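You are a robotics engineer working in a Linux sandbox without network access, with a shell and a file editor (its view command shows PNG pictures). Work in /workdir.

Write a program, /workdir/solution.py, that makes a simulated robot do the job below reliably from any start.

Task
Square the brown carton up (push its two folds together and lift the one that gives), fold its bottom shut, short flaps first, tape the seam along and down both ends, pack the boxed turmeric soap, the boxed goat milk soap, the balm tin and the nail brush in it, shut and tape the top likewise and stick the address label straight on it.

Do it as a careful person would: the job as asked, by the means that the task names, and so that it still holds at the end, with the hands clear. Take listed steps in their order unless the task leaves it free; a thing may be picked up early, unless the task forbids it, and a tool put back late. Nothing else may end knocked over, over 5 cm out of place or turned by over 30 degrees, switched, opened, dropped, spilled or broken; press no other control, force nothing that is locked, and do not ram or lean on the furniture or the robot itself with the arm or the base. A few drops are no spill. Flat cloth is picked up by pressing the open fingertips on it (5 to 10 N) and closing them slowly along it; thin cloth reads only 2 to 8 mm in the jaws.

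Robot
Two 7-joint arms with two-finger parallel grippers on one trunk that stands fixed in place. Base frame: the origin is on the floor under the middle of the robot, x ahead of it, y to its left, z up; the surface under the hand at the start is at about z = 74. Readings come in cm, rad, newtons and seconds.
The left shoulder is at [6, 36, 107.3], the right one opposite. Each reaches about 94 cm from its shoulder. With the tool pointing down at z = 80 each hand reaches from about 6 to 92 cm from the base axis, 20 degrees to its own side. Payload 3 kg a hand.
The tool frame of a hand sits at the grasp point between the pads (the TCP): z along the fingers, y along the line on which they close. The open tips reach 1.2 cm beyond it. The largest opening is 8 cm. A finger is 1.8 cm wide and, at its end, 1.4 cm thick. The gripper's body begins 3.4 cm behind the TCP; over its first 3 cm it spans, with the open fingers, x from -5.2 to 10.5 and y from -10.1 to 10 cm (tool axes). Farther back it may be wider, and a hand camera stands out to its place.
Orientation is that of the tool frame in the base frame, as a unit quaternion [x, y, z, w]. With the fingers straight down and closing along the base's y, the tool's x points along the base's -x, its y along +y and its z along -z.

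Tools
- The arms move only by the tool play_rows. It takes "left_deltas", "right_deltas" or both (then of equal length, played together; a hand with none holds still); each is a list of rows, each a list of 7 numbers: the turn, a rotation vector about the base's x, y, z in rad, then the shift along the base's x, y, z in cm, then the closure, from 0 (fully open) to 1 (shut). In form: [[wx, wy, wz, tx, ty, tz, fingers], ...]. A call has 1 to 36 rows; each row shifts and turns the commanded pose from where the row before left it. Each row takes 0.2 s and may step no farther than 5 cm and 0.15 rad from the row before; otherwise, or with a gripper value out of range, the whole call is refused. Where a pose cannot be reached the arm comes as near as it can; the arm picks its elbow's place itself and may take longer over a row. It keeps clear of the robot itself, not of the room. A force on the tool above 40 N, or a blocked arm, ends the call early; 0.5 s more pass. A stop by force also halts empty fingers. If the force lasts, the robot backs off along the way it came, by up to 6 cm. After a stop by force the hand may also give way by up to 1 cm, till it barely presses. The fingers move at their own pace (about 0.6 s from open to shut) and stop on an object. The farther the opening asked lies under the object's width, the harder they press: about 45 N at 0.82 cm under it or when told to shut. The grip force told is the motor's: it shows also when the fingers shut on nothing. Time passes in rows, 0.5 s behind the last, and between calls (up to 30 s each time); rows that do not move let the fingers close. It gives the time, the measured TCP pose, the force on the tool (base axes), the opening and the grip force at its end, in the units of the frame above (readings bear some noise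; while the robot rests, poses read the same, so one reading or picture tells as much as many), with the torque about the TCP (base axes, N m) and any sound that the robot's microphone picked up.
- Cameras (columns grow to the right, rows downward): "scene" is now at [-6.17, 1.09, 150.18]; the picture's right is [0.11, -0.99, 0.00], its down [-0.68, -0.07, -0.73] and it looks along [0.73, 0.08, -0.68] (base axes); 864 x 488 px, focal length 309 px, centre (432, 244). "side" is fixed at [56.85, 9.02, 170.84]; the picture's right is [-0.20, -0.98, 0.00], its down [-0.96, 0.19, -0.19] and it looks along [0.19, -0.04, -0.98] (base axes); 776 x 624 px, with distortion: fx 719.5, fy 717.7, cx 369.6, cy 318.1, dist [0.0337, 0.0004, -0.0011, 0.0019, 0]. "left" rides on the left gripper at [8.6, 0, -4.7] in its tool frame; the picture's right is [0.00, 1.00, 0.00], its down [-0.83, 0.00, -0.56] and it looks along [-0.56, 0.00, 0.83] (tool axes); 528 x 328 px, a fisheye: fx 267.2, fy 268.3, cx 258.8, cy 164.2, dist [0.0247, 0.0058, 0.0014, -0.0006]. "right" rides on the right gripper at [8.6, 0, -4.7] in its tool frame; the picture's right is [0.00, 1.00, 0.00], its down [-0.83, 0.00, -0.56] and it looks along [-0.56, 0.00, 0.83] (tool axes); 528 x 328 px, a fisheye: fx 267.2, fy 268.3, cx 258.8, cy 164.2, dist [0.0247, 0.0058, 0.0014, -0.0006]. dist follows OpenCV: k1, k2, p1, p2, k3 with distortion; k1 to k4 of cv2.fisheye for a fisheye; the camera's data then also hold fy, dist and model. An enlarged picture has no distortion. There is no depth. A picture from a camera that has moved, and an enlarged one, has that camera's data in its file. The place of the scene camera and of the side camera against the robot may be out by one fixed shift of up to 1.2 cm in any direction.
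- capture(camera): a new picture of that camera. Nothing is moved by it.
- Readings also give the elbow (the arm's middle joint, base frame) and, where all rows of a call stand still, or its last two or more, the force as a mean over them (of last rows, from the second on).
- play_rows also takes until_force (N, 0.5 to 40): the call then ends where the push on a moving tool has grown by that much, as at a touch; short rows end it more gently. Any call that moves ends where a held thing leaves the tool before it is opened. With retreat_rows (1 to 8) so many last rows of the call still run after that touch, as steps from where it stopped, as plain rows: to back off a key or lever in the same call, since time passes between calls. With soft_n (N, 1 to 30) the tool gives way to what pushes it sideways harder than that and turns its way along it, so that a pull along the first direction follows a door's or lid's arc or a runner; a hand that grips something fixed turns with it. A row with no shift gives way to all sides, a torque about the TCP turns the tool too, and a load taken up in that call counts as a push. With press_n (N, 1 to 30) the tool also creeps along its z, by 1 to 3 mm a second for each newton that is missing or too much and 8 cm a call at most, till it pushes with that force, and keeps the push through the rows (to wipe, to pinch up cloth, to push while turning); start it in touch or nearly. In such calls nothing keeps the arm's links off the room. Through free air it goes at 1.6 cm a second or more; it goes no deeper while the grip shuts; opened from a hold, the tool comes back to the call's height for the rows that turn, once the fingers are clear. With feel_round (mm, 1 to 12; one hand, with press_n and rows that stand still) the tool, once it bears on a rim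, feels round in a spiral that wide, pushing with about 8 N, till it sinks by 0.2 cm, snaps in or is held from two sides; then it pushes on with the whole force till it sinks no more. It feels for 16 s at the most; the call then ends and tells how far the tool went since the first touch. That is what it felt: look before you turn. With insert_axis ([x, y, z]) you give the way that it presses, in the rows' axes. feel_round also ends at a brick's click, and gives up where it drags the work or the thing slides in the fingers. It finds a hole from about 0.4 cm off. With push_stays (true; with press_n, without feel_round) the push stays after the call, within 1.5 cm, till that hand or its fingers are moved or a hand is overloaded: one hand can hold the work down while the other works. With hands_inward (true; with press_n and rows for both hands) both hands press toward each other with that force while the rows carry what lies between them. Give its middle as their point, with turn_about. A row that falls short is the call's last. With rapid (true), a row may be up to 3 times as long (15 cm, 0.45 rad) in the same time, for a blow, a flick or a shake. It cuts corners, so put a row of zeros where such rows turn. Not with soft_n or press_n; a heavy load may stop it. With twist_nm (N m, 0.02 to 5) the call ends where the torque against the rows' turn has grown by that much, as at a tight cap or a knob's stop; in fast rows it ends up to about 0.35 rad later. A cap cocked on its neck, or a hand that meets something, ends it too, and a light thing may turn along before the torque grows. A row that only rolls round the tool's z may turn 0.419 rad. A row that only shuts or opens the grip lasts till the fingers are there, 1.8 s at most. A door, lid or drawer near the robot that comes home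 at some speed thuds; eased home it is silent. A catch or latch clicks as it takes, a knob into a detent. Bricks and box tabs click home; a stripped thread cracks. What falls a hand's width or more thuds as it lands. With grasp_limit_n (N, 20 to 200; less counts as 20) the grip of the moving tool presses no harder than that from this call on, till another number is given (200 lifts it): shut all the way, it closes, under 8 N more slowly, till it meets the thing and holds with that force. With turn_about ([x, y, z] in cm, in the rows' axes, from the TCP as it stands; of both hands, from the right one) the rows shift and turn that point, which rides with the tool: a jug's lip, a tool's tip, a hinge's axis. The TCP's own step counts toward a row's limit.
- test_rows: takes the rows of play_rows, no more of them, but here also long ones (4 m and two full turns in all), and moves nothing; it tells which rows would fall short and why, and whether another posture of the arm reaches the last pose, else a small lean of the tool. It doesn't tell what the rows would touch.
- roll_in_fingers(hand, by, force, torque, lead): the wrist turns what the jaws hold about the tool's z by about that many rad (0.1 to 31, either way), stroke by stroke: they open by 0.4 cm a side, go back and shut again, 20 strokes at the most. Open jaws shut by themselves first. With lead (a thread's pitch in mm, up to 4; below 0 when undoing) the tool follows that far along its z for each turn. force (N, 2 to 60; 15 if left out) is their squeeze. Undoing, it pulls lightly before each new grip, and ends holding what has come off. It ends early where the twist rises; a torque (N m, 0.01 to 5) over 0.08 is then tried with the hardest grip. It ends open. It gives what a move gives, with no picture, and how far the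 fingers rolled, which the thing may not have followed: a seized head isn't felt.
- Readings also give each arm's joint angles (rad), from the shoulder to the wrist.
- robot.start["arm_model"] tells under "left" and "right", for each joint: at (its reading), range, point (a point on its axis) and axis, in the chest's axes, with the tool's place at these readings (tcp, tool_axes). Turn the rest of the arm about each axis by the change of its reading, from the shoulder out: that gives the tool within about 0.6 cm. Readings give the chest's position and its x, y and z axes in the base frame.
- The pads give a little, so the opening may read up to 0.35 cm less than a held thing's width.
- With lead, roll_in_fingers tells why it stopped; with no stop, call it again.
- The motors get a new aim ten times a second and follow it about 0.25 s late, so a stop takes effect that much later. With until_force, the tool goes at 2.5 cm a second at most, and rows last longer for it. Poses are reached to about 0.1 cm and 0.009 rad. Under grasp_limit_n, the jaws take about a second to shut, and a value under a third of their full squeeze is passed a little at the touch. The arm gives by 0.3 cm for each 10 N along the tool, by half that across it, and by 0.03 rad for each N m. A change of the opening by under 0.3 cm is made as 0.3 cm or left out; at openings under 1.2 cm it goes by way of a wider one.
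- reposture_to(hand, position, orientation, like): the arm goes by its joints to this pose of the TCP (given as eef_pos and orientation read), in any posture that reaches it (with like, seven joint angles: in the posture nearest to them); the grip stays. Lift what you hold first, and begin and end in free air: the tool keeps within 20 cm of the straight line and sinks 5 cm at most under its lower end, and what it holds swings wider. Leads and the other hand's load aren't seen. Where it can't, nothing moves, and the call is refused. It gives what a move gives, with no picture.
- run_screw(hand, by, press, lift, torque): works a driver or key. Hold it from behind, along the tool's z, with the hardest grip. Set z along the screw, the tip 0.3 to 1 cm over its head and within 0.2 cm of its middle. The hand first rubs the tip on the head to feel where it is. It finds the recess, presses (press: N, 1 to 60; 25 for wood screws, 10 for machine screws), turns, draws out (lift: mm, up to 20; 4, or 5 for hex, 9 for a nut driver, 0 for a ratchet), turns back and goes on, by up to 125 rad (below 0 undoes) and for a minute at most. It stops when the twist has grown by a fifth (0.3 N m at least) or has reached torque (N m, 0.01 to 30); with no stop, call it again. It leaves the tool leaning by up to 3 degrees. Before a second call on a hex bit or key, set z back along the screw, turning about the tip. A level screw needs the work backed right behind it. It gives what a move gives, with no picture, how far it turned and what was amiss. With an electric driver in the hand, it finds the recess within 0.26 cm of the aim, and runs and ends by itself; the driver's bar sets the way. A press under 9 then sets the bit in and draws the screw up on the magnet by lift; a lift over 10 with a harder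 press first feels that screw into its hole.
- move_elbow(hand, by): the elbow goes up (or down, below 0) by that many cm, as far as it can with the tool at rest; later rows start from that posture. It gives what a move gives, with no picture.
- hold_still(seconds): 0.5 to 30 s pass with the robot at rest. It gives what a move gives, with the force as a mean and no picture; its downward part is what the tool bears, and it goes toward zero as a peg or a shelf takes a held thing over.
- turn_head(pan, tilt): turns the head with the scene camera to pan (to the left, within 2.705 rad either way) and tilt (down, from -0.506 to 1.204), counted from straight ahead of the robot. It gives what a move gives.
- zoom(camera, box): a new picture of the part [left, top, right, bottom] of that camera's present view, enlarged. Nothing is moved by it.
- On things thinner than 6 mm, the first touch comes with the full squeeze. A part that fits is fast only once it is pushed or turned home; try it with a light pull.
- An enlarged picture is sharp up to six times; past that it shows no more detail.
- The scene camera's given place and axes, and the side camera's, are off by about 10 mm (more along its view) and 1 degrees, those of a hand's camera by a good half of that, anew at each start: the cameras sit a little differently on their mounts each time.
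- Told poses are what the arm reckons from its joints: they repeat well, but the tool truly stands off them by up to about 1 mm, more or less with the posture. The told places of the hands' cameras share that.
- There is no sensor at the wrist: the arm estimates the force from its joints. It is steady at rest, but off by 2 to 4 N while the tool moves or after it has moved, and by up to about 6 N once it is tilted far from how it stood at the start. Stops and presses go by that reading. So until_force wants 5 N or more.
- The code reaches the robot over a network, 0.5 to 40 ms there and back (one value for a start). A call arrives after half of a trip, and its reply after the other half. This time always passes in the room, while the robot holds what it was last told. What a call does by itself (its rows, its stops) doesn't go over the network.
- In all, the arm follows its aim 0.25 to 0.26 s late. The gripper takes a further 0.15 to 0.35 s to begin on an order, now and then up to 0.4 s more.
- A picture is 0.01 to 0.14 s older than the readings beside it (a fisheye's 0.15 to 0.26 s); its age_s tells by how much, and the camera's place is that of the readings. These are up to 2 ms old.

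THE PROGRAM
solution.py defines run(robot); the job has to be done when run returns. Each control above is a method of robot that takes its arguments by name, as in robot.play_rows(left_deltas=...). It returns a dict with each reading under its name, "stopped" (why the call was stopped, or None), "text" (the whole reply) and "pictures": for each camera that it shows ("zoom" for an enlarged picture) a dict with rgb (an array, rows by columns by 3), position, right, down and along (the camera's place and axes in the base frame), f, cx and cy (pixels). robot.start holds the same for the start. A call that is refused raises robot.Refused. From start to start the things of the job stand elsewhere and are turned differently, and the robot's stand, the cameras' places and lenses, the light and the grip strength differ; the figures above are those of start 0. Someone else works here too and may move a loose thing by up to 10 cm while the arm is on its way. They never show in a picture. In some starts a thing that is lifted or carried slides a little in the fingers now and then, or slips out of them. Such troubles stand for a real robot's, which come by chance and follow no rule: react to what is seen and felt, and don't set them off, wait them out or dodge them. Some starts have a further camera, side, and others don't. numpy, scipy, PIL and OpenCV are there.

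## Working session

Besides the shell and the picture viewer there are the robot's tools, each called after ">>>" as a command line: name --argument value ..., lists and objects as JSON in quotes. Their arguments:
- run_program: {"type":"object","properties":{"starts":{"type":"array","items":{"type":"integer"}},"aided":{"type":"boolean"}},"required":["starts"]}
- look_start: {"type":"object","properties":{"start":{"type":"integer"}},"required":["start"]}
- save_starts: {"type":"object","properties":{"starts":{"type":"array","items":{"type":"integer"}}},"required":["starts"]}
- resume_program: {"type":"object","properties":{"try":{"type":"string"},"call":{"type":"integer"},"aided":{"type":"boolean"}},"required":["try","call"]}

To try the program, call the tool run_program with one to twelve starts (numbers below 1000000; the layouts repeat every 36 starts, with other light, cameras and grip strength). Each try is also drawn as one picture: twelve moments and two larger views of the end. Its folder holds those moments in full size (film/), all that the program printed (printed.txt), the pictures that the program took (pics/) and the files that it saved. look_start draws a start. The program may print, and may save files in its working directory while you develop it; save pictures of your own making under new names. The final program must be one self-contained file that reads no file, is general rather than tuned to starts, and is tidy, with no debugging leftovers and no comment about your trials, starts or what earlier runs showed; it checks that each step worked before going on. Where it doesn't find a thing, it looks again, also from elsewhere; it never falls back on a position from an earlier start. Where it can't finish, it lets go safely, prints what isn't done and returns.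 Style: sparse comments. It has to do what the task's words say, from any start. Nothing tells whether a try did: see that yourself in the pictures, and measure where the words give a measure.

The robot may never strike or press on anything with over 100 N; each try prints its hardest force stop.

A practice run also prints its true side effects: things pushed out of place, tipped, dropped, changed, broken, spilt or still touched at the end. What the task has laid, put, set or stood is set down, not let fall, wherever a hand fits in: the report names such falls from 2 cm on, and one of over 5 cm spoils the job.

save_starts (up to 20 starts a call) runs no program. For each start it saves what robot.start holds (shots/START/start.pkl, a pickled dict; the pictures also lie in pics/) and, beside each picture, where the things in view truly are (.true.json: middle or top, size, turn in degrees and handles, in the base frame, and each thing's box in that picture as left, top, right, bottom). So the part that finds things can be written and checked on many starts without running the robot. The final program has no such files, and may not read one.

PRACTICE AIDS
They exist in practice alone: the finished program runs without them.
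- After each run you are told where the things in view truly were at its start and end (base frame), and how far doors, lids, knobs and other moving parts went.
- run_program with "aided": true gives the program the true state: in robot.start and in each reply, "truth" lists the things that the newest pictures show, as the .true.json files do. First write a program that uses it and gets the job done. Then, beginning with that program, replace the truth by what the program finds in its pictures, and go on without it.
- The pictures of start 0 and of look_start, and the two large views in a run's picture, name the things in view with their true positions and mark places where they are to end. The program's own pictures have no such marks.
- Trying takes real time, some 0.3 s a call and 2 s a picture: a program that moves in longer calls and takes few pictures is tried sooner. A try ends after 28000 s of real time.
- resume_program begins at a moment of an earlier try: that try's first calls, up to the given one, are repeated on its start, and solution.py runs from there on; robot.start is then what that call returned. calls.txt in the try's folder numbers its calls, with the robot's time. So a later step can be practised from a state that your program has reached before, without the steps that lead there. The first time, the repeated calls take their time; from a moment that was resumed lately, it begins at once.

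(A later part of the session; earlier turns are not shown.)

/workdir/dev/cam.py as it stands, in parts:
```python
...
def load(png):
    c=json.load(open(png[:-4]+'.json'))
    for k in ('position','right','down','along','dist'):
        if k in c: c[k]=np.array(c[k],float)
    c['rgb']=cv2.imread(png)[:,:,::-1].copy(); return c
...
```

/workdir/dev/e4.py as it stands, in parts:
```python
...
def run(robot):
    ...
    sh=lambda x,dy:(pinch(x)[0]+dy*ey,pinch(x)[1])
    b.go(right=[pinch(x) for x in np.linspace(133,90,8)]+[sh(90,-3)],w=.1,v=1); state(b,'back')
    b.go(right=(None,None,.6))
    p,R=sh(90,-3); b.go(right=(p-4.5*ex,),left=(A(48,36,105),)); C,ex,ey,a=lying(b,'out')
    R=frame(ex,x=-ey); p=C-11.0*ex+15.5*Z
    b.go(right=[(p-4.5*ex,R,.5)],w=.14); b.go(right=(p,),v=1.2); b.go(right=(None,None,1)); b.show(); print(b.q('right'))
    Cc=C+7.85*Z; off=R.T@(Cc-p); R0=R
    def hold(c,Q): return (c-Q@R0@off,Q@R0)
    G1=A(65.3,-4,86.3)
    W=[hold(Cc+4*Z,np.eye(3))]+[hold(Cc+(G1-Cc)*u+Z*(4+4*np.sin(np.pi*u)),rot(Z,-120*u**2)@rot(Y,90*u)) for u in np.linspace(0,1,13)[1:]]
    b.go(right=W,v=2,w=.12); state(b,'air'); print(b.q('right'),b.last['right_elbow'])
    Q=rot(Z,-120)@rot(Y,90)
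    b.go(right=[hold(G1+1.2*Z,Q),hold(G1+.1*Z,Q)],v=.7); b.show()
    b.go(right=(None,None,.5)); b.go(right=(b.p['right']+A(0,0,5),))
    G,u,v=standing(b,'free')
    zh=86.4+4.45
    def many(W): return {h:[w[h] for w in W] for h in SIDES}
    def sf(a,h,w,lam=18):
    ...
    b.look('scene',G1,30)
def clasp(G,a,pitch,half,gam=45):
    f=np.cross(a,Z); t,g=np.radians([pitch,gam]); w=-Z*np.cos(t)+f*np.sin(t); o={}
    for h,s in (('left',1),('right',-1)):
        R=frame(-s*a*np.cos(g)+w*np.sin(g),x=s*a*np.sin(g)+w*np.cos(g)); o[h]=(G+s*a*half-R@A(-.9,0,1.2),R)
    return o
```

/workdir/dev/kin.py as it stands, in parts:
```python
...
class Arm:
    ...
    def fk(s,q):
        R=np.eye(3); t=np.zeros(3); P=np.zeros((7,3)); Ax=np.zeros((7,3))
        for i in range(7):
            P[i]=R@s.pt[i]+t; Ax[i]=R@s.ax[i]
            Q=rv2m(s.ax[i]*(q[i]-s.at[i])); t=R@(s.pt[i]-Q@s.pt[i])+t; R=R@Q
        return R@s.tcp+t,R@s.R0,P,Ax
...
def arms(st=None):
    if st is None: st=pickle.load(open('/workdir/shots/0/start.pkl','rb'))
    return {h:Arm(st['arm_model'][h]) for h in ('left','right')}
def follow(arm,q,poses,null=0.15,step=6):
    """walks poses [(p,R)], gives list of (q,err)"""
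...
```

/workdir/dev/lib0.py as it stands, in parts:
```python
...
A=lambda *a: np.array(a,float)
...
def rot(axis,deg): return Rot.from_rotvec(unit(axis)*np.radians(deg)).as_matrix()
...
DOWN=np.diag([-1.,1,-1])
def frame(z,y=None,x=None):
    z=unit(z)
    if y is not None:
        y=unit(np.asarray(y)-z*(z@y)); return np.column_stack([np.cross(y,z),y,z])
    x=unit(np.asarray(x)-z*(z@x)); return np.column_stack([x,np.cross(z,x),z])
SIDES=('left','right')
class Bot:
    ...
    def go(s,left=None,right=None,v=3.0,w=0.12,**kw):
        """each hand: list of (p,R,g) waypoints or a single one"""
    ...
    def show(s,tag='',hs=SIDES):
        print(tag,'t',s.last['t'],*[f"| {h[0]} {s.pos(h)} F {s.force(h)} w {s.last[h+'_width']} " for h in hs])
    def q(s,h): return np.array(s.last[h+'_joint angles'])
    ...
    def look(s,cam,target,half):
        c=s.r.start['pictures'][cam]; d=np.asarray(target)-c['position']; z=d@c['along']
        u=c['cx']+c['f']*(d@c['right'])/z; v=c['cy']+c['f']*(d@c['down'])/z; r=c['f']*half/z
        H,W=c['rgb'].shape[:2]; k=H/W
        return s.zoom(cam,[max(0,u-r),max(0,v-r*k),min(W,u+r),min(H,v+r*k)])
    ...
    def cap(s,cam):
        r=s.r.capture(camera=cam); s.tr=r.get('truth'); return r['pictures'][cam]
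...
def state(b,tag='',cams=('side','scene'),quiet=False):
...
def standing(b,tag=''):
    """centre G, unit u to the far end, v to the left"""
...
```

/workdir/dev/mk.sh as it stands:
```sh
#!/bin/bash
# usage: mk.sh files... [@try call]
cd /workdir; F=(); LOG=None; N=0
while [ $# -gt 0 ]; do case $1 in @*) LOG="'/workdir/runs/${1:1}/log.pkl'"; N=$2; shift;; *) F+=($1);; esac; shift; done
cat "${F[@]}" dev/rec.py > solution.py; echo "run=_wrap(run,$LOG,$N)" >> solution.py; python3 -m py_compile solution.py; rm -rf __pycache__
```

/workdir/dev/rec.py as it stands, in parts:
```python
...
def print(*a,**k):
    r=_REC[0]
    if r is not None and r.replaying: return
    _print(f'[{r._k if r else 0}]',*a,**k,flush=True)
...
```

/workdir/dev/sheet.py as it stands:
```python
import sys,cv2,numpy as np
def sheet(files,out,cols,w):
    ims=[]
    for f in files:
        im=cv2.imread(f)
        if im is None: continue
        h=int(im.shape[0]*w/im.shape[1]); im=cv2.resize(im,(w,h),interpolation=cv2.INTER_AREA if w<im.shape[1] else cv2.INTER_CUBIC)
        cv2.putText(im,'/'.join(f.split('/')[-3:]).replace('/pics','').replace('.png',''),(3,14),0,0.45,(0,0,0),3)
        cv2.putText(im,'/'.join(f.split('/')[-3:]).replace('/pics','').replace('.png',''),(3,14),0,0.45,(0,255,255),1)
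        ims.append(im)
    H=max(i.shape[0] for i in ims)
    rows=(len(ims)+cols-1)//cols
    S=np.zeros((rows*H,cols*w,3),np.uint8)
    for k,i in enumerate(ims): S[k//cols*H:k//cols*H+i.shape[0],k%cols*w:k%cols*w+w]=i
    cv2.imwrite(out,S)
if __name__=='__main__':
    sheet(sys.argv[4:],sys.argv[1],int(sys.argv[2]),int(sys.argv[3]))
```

```bash
cd /workdir; cat > dev/t.py <<'E'
import sys; sys.path.insert(0,'dev')
from kin import *; from lib0 import *
Ar=arms()
for yaw in (-28,-18,-10):
 for G in (A(65.5,-4.3,0),A(65.5,-8,0)):
  u=rot(Z,yaw)@X; v=np.cross(Z,u)
  def gun(a,z,beta):
    t=np.radians(beta); x=u*np.cos(t)-Z*np.sin(t); y=u*np.sin(t)+Z*np.cos(t)
    return (G+a*u+z*Z-21*x+3.45*y,frame(v,x=-x))
  s=''
  for dz in (0,-7.3):
    o=follow(Ar['right'],np.array([0.34,0.08,0.08,2.15,0,0.9,0.43]),[(A(62,-36,100),rot(Z,7)@DOWN),gun(16,98+dz,88),gun(12.6,87+dz,88),gun(3,93+dz,105),gun(-9,93+dz,60),gun(-12.6,87+dz,35),gun(-13,87+dz,65)])
    s+=' | far q4 %.2f near q5 %.2f wr %s'%(o[1][0][3],o[5][0][4],Ar['right'].fk(o[5][0])[2][5].round(0))
  R=frame(-Z,x=-v)
  o=follow(Ar['right'],np.array([0.34,0.08,0.08,2.15,0,0.9,0.43]),[(G+13.6*u+101*Z,R),(G+13.6*u+88*Z,R),(G+13.6*u+80.7*Z,R)])
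  print(yaw,G[:2],s,'| flap q4',[round(x[0][3],2) for x in o])
E
python3 dev/t.py
```

```text
-28 [65.5 -4.3]  | far q4 1.52 near q5 2.86 wr [ 30.  -9. 111.] | far q4 1.56 near q5 2.69 wr [ 35. -11. 102.] | flap q4 [np.float64(1.08), np.float64(1.21), np.float64(1.19)]
-28 [65.5 -8. ]  | far q4 1.54 near q5 2.80 wr [ 30. -12. 110.] | far q4 1.58 near q5 2.63 wr [ 34. -15. 103.] | flap q4 [np.float64(1.18), np.float64(1.29), np.float64(1.28)]
-18 [65.5 -4.3]  | far q4 1.32 near q5 2.56 wr [ 30. -14. 110.] | far q4 1.36 near q5 2.41 wr [ 34. -16. 103.] | flap q4 [np.float64(0.91), np.float64(1.07), np.float64(1.05)]
-18 [65.5 -8. ]  | far q4 1.34 near q5 2.48 wr [ 30. -18. 110.] | far q4 1.39 near q5 2.38 wr [ 33. -19. 103.] | flap q4 [np.float64(1.05), np.float64(1.18), np.float64(1.16)]
-10 [65.5 -4.3]  | far q4 1.11 near q5 2.29 wr [ 31. -19. 110.] | far q4 1.17 near q5 2.19 wr [ 34. -20. 103.] | flap q4 [np.float64(0.74), np.float64(0.96), np.float64(0.93)]
-10 [65.5 -8. ]  | far q4 1.14 near q5 2.20 wr [ 31. -23. 110.] | far q4 1.20 near q5 2.13 wr [ 33. -23. 103.] | flap q4 [np.float64(0.94), np.float64(1.09), np.float64(1.07)]
```

```bash
cd /workdir; python3 - <<'E'
import pickle
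f=open('runs/036_start26/log.pkl','rb'); st=pickle.load(f)
for t in st['truth']:
    if 'carton' not in t['name']: print(t)
while True:
    try: n,kw,r=pickle.load(f)
    except EOFError: break
    if n=='capture': L=r
for t in L['truth']:
    if 'gun' in t['name'] or 'tape' in t['name']: print(t)
E
grep -i "gun" shots/26/pics/*.true.json | head -3 | cut -c1-600
```

```text
{'name': 'boxed turmeric soap', 'centre': [62.9, 23.7, 75.8], 'size': [8.0, 5.6, 2.6], 'yaw': -96.0, 'tilt': 0, 'foot_top_z': [74.5, 77.1]}
{'name': 'boxed goat milk soap', 'centre': [64.6, 35.6, 75.8], 'size': [8.0, 5.6, 2.6], 'yaw': -91.0, 'tilt': 0, 'foot_top_z': [74.5, 77.1]}
{'name': 'balm tin', 'centre': [72.7, 21.8, 75.8], 'size': [5.4, 5.4, 2.6], 'yaw': -98.0, 'tilt': 0, 'foot_top_z': [74.5, 77.1]}
{'name': 'nail brush', 'centre': [74.8, 33.6, 75.9], 'size': [9.2, 3.6, 2.9], 'yaw': -104.0, 'tilt': 0, 'foot_top_z': [74.5, 77.4]}
{'name': 'address label', 'centre': [88.2, 23.1, 81.5], 'size': [7.6, 11.4, 0.0], 'yaw': -93.0, 'tilt': 0, 'foot_top_z': [81.4, 81.6]}
{'name': 'goods mat', 'centre': [68.9, 28.9, 74.2], 'size': [24.0, 19.0, 0.5], 'yaw': -98.0, 'tilt': 0, 'foot_top_z': [74.0, 74.5]}
```

```bash
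cd /workdir; grep -E "^ *26\b|start 26" dev/summ.txt | cut -c1-500; head -3 dev/summ.txt | cut -c1-500; grep -l "gun" shots/*/pics/*.true.json | wc -l; python3 - <<'E'
import json,glob
for f in glob.glob('/workdir/shots/0/pics/*.true.json')+glob.glob('/workdir/shots/26/pics/*.true.json'):
    J=json.load(open(f)); J=J if isinstance(J,list) else J.get('things',J)
    for t in J:
        if 'tape' in str(t): print(f[-40:],t)
E
```

```text
== 0 ['scene', 'right', 'left', 'side'] [51.55, 28.86, 103.04] [56.15, -13.34, 100.09] [-0.01, -0.01, 107.29] [6.0, 36.0, 0.0]
    address label {'centre': [84.7, 22.2, 81.5], 'size': [7.6, 11.4, 0.0], 'yaw': -94.0, 'foot_top_z': [81.4, 81.6]}
    balm tin {'centre': [73.1, 21.8, 75.8], 'size': [5.4, 5.4, 2.6], 'yaw': -94.0, 'foot_top_z': [74.5, 77.1]}
52
/workdir/shots/0/pics/000_side.true.json {'name': 'red tape gun', 'centre': [73.5, -39.4, 77.4], 'size': [30.7, 12.5, 5.8], 'yaw': 19.0, 'tilt': 0, 'foot_top_z': [74.5, 80.3], 'handles': [[65.2, -44.0, 77.4]], 'box': [633, 138, 781, 347]}
workdir/shots/0/pics/000_scene.true.json {'name': 'red tape gun', 'centre': [73.5, -39.4, 77.4], 'size': [30.7, 12.5, 5.8], 'yaw': 19.0, 'tilt': 0, 'foot_top_z': [74.5, 80.3], 'handles': [[65.2, -44.0, 77.4]], 'box': [557, 219, 622, 292]}
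workdir/shots/0/pics/000_right.true.json {'name': 'red tape gun', 'centre': [73.5, -39.4, 77.4], 'size': [30.7, 12.5, 5.8], 'yaw': 19.0, 'tilt': 0, 'foot_top_z': [74.5, 80.3], 'handles': [[65.2, -44.0, 77.4]], 'box': [25, 115, 148, 254]}
/workdir/shots/0/pics/000_left.true.json {'name': 'red tape gun', 'centre': [73.5, -39.4, 77.4], 'size': [30.7, 12.5, 5.8], 'yaw': 19.0, 'tilt': 0, 'foot_top_z': [74.5, 80.3], 'handles': [[65.2, -44.0, 77.4]], 'box': [-57, 141, 18, 254]}
```

```bash
cd /workdir; python3 - <<'E'
s=open('dev/e4.py').read()
s=s.replace("G1=A(65.3,-4,86.3)","G1=A(65.5,-4,86.3)").replace("-120","-108")
i=s.index("    def many(W)"); j=s.index("def clasp")
s=s[:i]+"""    G,u,v=close_flaps(b,G,u,v,86.4)
    tape(b,G,u,v,86.4)
def many(W): return {h:[w[h] for w in W] for h in SIDES}
def close_flaps(b,G,u,v,zc):
    zh=zc+4.45; zl=zc+4.8
    def sf(a,h,w=8,lam=18):
        o={}
        for hd,n,x,l in (('left',u,v,lam),('right',-u,-v,0)):
            Q=rot(np.cross(Z,n),-l); R=Q@frame(-Z,x=x)
            o[hd]=(G-11.2*n+a*n+(zh+h)*Z+Q@(1.2*Z-w/2*n),R,1-w/8)
        return o
    for n in (u,-u):
        H=G-11.2*n+zh*Z; R=frame(-Z,x=-v)
        def at(f,r=7.25): t=np.radians(f); return (H+r*np.cos(t)*Z+7.5*np.sin(t)*n+1.2*Z,R,1)
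        b.go(right=[(b.p['right']*A(1,1,0)+(zh+11)*Z,),at(0,9.5)],w=.14)
        b.go(right=[at(f) for f in (0,5,10,15,20,30,40,50,60,68)],v=.6); b.last=b.r.hold_still(seconds=1)
    b.go(right=[(b.p['right']+5*Z,),sf(1.6,8.5)['right']]); G,u,v=standing(b,'dragged')
    b.go(**sf(1.6,8.5),w=.14)
    for W in (((1.7,5.4),(2.7,4.4),(2.8,2),(2.6,0)),((2.2,-2),(1.6,-3.8))):
        b.go(**many([sf(*w) for w in W]),v=.6); state(b,W[-1])
    b.last=b.r.hold_still(seconds=4)
    b.go(**many([sf(2.2,-1),sf(2.2,9.5)]),v=1.5); G,u,v=standing(b,'up')
    def lf(f,r,gam=38,du=-2,gap=1.35):
        o={}; t=np.radians(f); g=np.radians(gam)
        for h,s in (('left',1),('right',-1)):
            R=frame(-s*v*np.cos(g)-Z*np.sin(g),x=s*v*np.sin(g)-Z*np.cos(g))
            c=G+du*u+s*v*(7.67-r*np.sin(t)+gap*np.cos(t))+Z*(zl+r*np.cos(t)+gap*np.sin(t))
            o[h]=(c-R@A(0,0,.3),R,.4)
        return o
    b.go(left=[(A(50,22,106),)]); b.go(**lf(0,9,gap=9),w=.14)
    b.go(**lf(0,5.5,gap=2.5))
    b.go(**many([lf(*w) for w in ((15,5.5),(30,5.2),(50,4.5),(70,4),(80,3.6),(94,3.6))]),v=.5); state(b,'shut')
    b.last=b.r.hold_still(seconds=4)
    b.go(**many([lf(60,4.5),lf(30,5,gap=3),lf(20,7,gap=8)]),v=1.5)
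    return standing(b,'rel')
def tape(b,G,u,v,zc):
    zt=zc+5.0
    def hold(a,h,lean=35):
        R=rot(v,-lean)@frame(-Z,x=-u); return (G+a*u+(zt+h)*Z-R@A(.9,0,1.2),R,0)
    b.go(right=(A(62,-36,98),DOWN,.3),w=.14); b.cap('side'); t=[t for t in b.tr if 'gun' in t['name']][0]
    b.go(left=[hold(-3,8)],w=.14); b.go(left=hold(-3,-.6),v=.6); state(b,'held'); print(b.q('left'))
    Rg=rot(Z,t['yaw']); pg=A(*t['handles'][0])+Rg@A(2.5,0,0)
    b.go(right=[(pg+8*Z,Rg@DOWN)]); b.go(right=(pg,),v=1.2); b.go(right=(None,None,1)); b.show()
    def gun(a,z,beta):
        t=np.radians(beta); x=u*np.cos(t)-Z*np.sin(t); y=u*np.sin(t)+Z*np.cos(t)
        return (G+a*u+(zt+z)*Z-21*x+3.45*y,frame(v,x=-x))
    b.go(right=[(pg+6*Z,)],v=1); p,R=gun(15,3,88)
    b.go(right=[(A(64,-36,104),),(p-18*v,R),(p,)],v=2.5,w=.1); b.show(); print(b.q('right'))
    b.go(right=gun(14,-4.5,88),v=1); b.show(); b.cap('side'); print([t for t in b.tr if 'gun' in t['name']], G+14*u)
    for a in (12.9,12.5,12.2):
        b.go(right=gun(a,-4.5,88),v=.3); state(b,a)
    for z in (-3.5,-2,-.3):
        b.go(right=gun(12.2,z,88),v=.4); state(b,z)
    b.look('side',G+12*u+zt*Z,14)
    b.go(right=[gun(11.35+.85*np.cos(t),.85*np.sin(t),88+8*t) for t in (.4,.8,1.2,1.57)],v=.3); state(b,'corner')
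    for a in (9,6):
        b.go(right=gun(a,.8,100),v=.5); state(b,a)
    b.look('side',G+12*u+zt*Z,14); b.look('scene',G+zt*Z,26)
"""+s[j:]
open('dev/p1.py','w').write(s)
E
dev/mk.sh dev/lib0.py dev/p1.py @032_start26 40
```

```text
(no output)
```

>>> resume_program --try "032_start26" --call 40 --aided true

```text
start 26: the program ran to its end; ended at 186 s after 64 calls; force stops 0; side effects: order carton back bottom is still touched; order carton front bottom is still touched; order gun is still touched; picture: runs/037_start26/film.png
truly, at the start (base frame, cm): brown carton middle [68.6, -0.9, 74.2], turned -103.0 degrees; boxed turmeric soap middle [62.9, 23.7, 75.8], turned -96.0 degrees; brown carton inside top [64.5, 0.1, 81.8], turned -103.0 degrees; boxed goat milk soap middle [64.6, 35.6, 75.8], turned -91.0 degrees; balm tin middle [72.7, 21.8, 75.8], turned -98.0 degrees; nail brush middle [74.8, 33.6, 75.9], turned -104.0 degrees; address label middle [88.2, 23.1, 81.5], turned -93.0 degrees; brown carton back bottom flap middle [56.7, -13.5, 75.1], turned to 0.0 degrees (shut 90.0, open 0.0); brown carton front bottom flap middle [60.2, 1.1, 74.2], turned to 0.0 degrees (shut 90.0, open 0.0); brown carton right bottom flap middle [56.3, -17.0, 74.4], turned to -0.0 degrees (shut 90.0, open 0.0); brown carton left bottom flap middle [61.4, 4.4, 74.8], turned to 0.0 degrees (shut 90.0, open 0.0); brown carton back wall middle [65.1, -15.5, 75.1], turned to 178.0 degrees (shut 90.0, open 0.0); brown carton left wall middle [69.4, 2.5, 74.8], turned to 2.0 degrees (shut 90.0, open 0.0); brown carton back top flap middle [73.5, -17.5, 75.1], turned to 0.0 degrees (shut 90.0, open 0.0); goods mat middle [68.9, 28.9, 74.2], turned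 -98.0 degrees; brown carton front top flap middle [77.0, -2.9, 74.2], turned to 0.0 degrees (shut 90.0, open 0.0)
truly, at the end (base frame, cm): brown carton middle [68.0, 3.1, 86.4], turned 162.0 degrees; boxed turmeric soap middle [62.9, 23.7, 75.8], turned -96.0 degrees; brown carton inside top [65.6, -4.2, 90.6], turned 162.0 degrees; boxed goat milk soap middle [64.6, 35.6, 75.8], turned -91.0 degrees; balm tin middle [72.7, 21.8, 75.8], turned -98.0 degrees; nail brush middle [74.8, 33.6, 75.9], turned -104.0 degrees; address label middle [88.2, 23.1, 81.5], turned -93.0 degrees; brown carton back bottom flap middle [64.3, -7.8, 91.5], turned to 85.0 degrees (shut 90.0, open 0.0); brown carton front bottom flap middle [66.8, -0.5, 91.5], turned to 85.7 degrees (shut 90.0, open 0.0); brown carton right bottom flap middle [58.5, -2.0, 90.9], turned to 89.4 degrees (shut 90.0, open 0.0); red tape gun middle [80.4, -9.3, 106.4], turned -12.0 degrees; brown carton left bottom flap middle [72.6, -6.4, 90.5], turned to 95.5 degrees (shut 90.0, open 0.0); brown carton back wall middle [63.1, -11.5, 86.4], turned to 90.8 degrees (shut 90.0, open 0.0); brown carton right wall middle [54.9, -0.8, 86.4], turned to 89.2 degrees (shut 90.0, open 0.0); brown carton left wall middle [76.2, -7.6, 86.4], turned to 89.2 degrees (shut 90.0, open 0.0); brown carton right top flap middle [54.9, -0.7, 78.2], turned to 0.1 degrees (shut 90.0, open 0.0)
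truly, parts that move: brown carton back bottom flap turns from 90 (shut) to 0 (open) degrees: 0 at the start, -2 to 90.3 on the way, 85 at the end; brown carton front bottom flap turns from 90 (shut) to 0 (open) degrees: 0 at the start, 0 to 87.3 on the way, 85.7 at the end; brown carton right bottom flap turns from 90 (shut) to 0 (open) degrees: -0 at the start, -0 to 150 on the way, 89.4 at the end; brown carton left bottom flap turns from 90 (shut) to 0 (open) degrees: 0 at the start, 0 to 162.1 on the way, 95.5 at the end; brown carton back wall turns from 90 (shut) to 0 (open) degrees: 178 at the start, 90.6 to 178 on the way, 90.8 at the end; brown carton left wall turns from 90 (shut) to 0 (open) degrees: 2 at the start, 2 to 89.4 on the way, 89.2 at the end; brown carton back top flap turns from 90 (shut) to 0 (open) degrees: 0 at the start, 0 to 1.5 on the way, 0.5 at the end; brown carton front top flap turns from 90 (shut) to 0 (open) degrees: 0 at the start, 0 to 1.5 on the way, 1 at the end
89.4 kB-0 fB0 lB96 lT0 rB88 rT0 | in [65.7, -4.2, 90.6] 162.0 | c [68.0, 3.1, 86.4] 162.0 90 Fl [ 0.1 -1.2 -2.4] Fr [-1.2  1.2 -1.2]
[67] shut th 89.3 kB90 kT0 fB86 fT1 lB96 rB90 | in [65.7, -4.2, 90.6] 162.0 | c [68.1, 3.1, 86.4] 162.0 90 Fl [-1.8  1.4  9.5] Fr [-2.4  3.1  8.6]
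[70] rel th 89.1 kB51 kT1 fB49 fT1 lB96 rB88 | in [65.7, -4.2, 90.6] 162.0 | c [68.0, 3.1, 86.4] 162.0 90 Fl [-2.2  1.3  0.6] Fr [-1.   3.4 -0.1]
[75] held th 89.1 kB84 kT0 fB84 lB96 rB89 rT0 | in [65.7, -4.2, 90.6] 162.0 | c [68.0, 3.1, 86.4] 162.0 90 Fl [-3.  -2.   9.3] Fr [-0.3  0.9  1. ]
[75] [ 1.11  0.53 -0.5   2.05  0.12  0.04  0.31]
[78]  t 158.5 | l [63.13 -3.46 93.18] F [-2.9 -2.5  8.9] w 7.96  | r [ 67.77 -42.95  77.39] F [0.4 0.2 1.5] w 2.2 
[81]  t 169.5 | l [63.13 -3.46 93.16] F [-2.9 -2.8  8.6] w 7.96  | r [ 82.55  -9.8  115.6 ] F [-4.3  3.4 -3.2] w 2.2 
[81] [-0.09  0.64  0.33  1.38  1.63  1.05  1.04]
[82]  t 171.7 | l [63.13 -3.46 93.16] F [-3.1 -2.2  8.6] w 7.96  | r [ 81.53  -9.44 108.05] F [-3.7  3.2 -1.1] w 2.2 
[83] [{'name': 'red tape gun', 'centre': [83.4, -10.0, 101.1], 'size': [30.7, 12.5, 5.8], 'yaw': 1.0, 'tilt': 91, 'foot_top_z': [85.5, 116.7], 'handles': [[81.4, -9.5, 110.4]]}] [79.01 -8.53  0.  ]
[85] 12.9 th 89.1 kB85 fB85 lB96 rB89 rT0 | in [65.7, -4.2, 90.6] 162.0 | c [68.0, 3.1, 86.4] 162.0 90 Fl [-2.6 -2.3  8.3] Fr [-1.9  2.  -0.6]
[87] 12.5 th 89.1 kB85 fB85 lB96 rB89 rT0 | in [65.7, -4.2, 90.6] 162.0 | c [68.0, 3.1, 86.4] 162.0 90 Fl [-2.9 -2.3  8.5] Fr [-2.3  1.6 -1.4]
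[89] 12.2 th 89.1 kB85 fB85 lB96 rB89 rT0 | in [65.7, -4.2, 90.6] 162.0 | c [68.0, 3.1, 86.4] 162.0 90 Fl [-2.8 -2.3  8.3] Fr [-1.5  1.9 -2.2]
[91] -3.5 th 89.1 kB85 fB85 lB96 rB89 rT0 | in [65.7, -4.2, 90.6] 162.0 | c [68.0, 3.1, 86.4] 162.0 90 Fl [-2.5 -2.2  8.3] Fr [-1.1  2.9 -1.5]
[93] -2 th 89.1 kB85 fB85 lB96 rB89 rT0 | in [65.7, -4.2, 90.6] 162.0 | c [68.0, 3.1, 86.4] 162.0 90 Fl [-2.8 -2.2  8.5] Fr [-2.1  3.  -1.8]
[95] -0.3 th 89.1 kB85 fB85 lB96 rB89 rT0 | in [65.7, -4.2, 90.6] 162.0 | c [68.0, 3.1, 86.4] 162.0 90 Fl [-2.9 -2.   8.5] Fr [-3.1  3.9 -0.6]
[98] corner th 89.1 kB85 fB85 lB96 rB89 rT0 | in [65.7, -4.2, 90.6] 162.0 | c [68.0, 3.1, 86.4] 162.0 90 Fl [-3.5 -1.9  8.9] Fr [-3.2  3.4 -0.8]
[100] 9 th 89.2 kB85 fB86 lB96 rB89 rT0 | in [65.6, -4.2, 90.6] 162.0 | c [68.0, 3.1, 86.4] 162.0 90 Fl [-2.7 -2.2  7.9] Fr [5.2 1.8 9.5]
[102] 6 th 89.2 kB85 fB86 lB96 rB89 rT0 | in [65.6, -4.2, 90.6] 162.0 | c [68.0, 3.1, 86.4] 162.0 90 Fl [-2.1 -2.4  7.9] Fr [ 6.4  1.9 10.6]
```

```bash
cd /workdir; R=$(ls -d runs/* | tail -1); head -14 $R/printed.txt | cut -c1-220; python3 dev/sheet.py dev/s.png 3 520 $R/pics/*_zoom.png
```

```text
[40]  t 75.5 | l [ 48.13  35.83 105.1 ] F [-1.7  1.7  0.6] w 4.84  | r [51.08 -1.33 89.53] F [-4.9  2.1  2.1] w 0.33 
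[40] [ 1.    0.45 -0.07  2.38 -2.17  1.37  1.33]
[42] air th 86.2 kB-2 kT0 fB1 lB0 rB0 rT0 | in [66.1, -4.3, 94.1] 162.0 | c [68.3, 2.8, 89.6] 162.0 88 Fl [-1.6  1.1 -1.6] Fr [-0.2  0.6 -0.3]
[42] [ 0.5   0.28 -0.11  1.85  0.04  1.02  0.69] [20.9, -28.8, 135.39]
[43]  t 84.0 | l [ 48.13  35.85 105.07] F [-2.   2.  -1.2] w 4.84  | r [ 63.13 -11.32  97.5 ] F [-0.9  0.6 -0.8] w 0.33 
[46] free th 86.1 kB-0 kT0 fB1 lB0 rB0 rT0 | in [66.2, -4.2, 90.6] 162.0 | c [68.6, 3.1, 86.4] 162.0 90 Fl [-2.6  1.6 -1.2] Fr [-1.5  1.2  0.2]
[54] dragged th 87.5 kB-0 kT2 fB0 fT0 lB35 lT0 rB35 | in [65.8, -4.3, 90.6] 162.0 | c [68.2, 3.0, 86.4] 162.0 90 Fl [-1.4  1.8 -0.3] Fr [-0.4  0.9  1.2]
[57] (2.6, 0) th 87.6 kB-0 fB0 lB87 lT0 rB85 rT0 | in [65.8, -4.2, 90.6] 162.0 | c [68.2, 3.1, 86.4] 162.0 90 Fl [ 1.3 -0.8  6.1] Fr [-5.3  3.7  6.8]
[59] (1.6, -3.8) th 87.6 kB-0 fB0 lB162 lT0 rB150 rT0 | in [65.8, -4.2, 90.6] 162.0 | c [68.2, 3.1, 86.4] 162.0 90 Fl [2.3 0.1 2.7] Fr [-4.9  2.3  2.6]
[62] up th 89.4 kB-0 fB0 lB96 lT0 rB88 rT0 | in [65.7, -4.2, 90.6] 162.0 | c [68.0, 3.1, 86.4] 162.0 90 Fl [ 0.1 -1.2 -2.4] Fr [-1.2  1.2 -1.2]
[67] shut th 89.3 kB90 kT0 fB86 fT1 lB96 rB90 | in [65.7, -4.2, 90.6] 162.0 | c [68.1, 3.1, 86.4] 162.0 90 Fl [-1.8  1.4  9.5] Fr [-2.4  3.1  8.6]
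[70] rel th 89.1 kB51 kT1 fB49 fT1 lB96 rB88 | in [65.7, -4.2, 90.6] 162.0 | c [68.0, 3.1, 86.4] 162.0 90 Fl [-2.2  1.3  0.6] Fr [-1.   3.4 -0.1]
[75] held th 89.1 kB84 kT0 fB84 lB96 rB89 rT0 | in [65.7, -4.2, 90.6] 162.0 | c [68.0, 3.1, 86.4] 162.0 90 Fl [-3.  -2.   9.3] Fr [-0.3  0.9  1. ]
[75] [ 1.11  0.53 -0.5   2.05  0.12  0.04  0.31]
```

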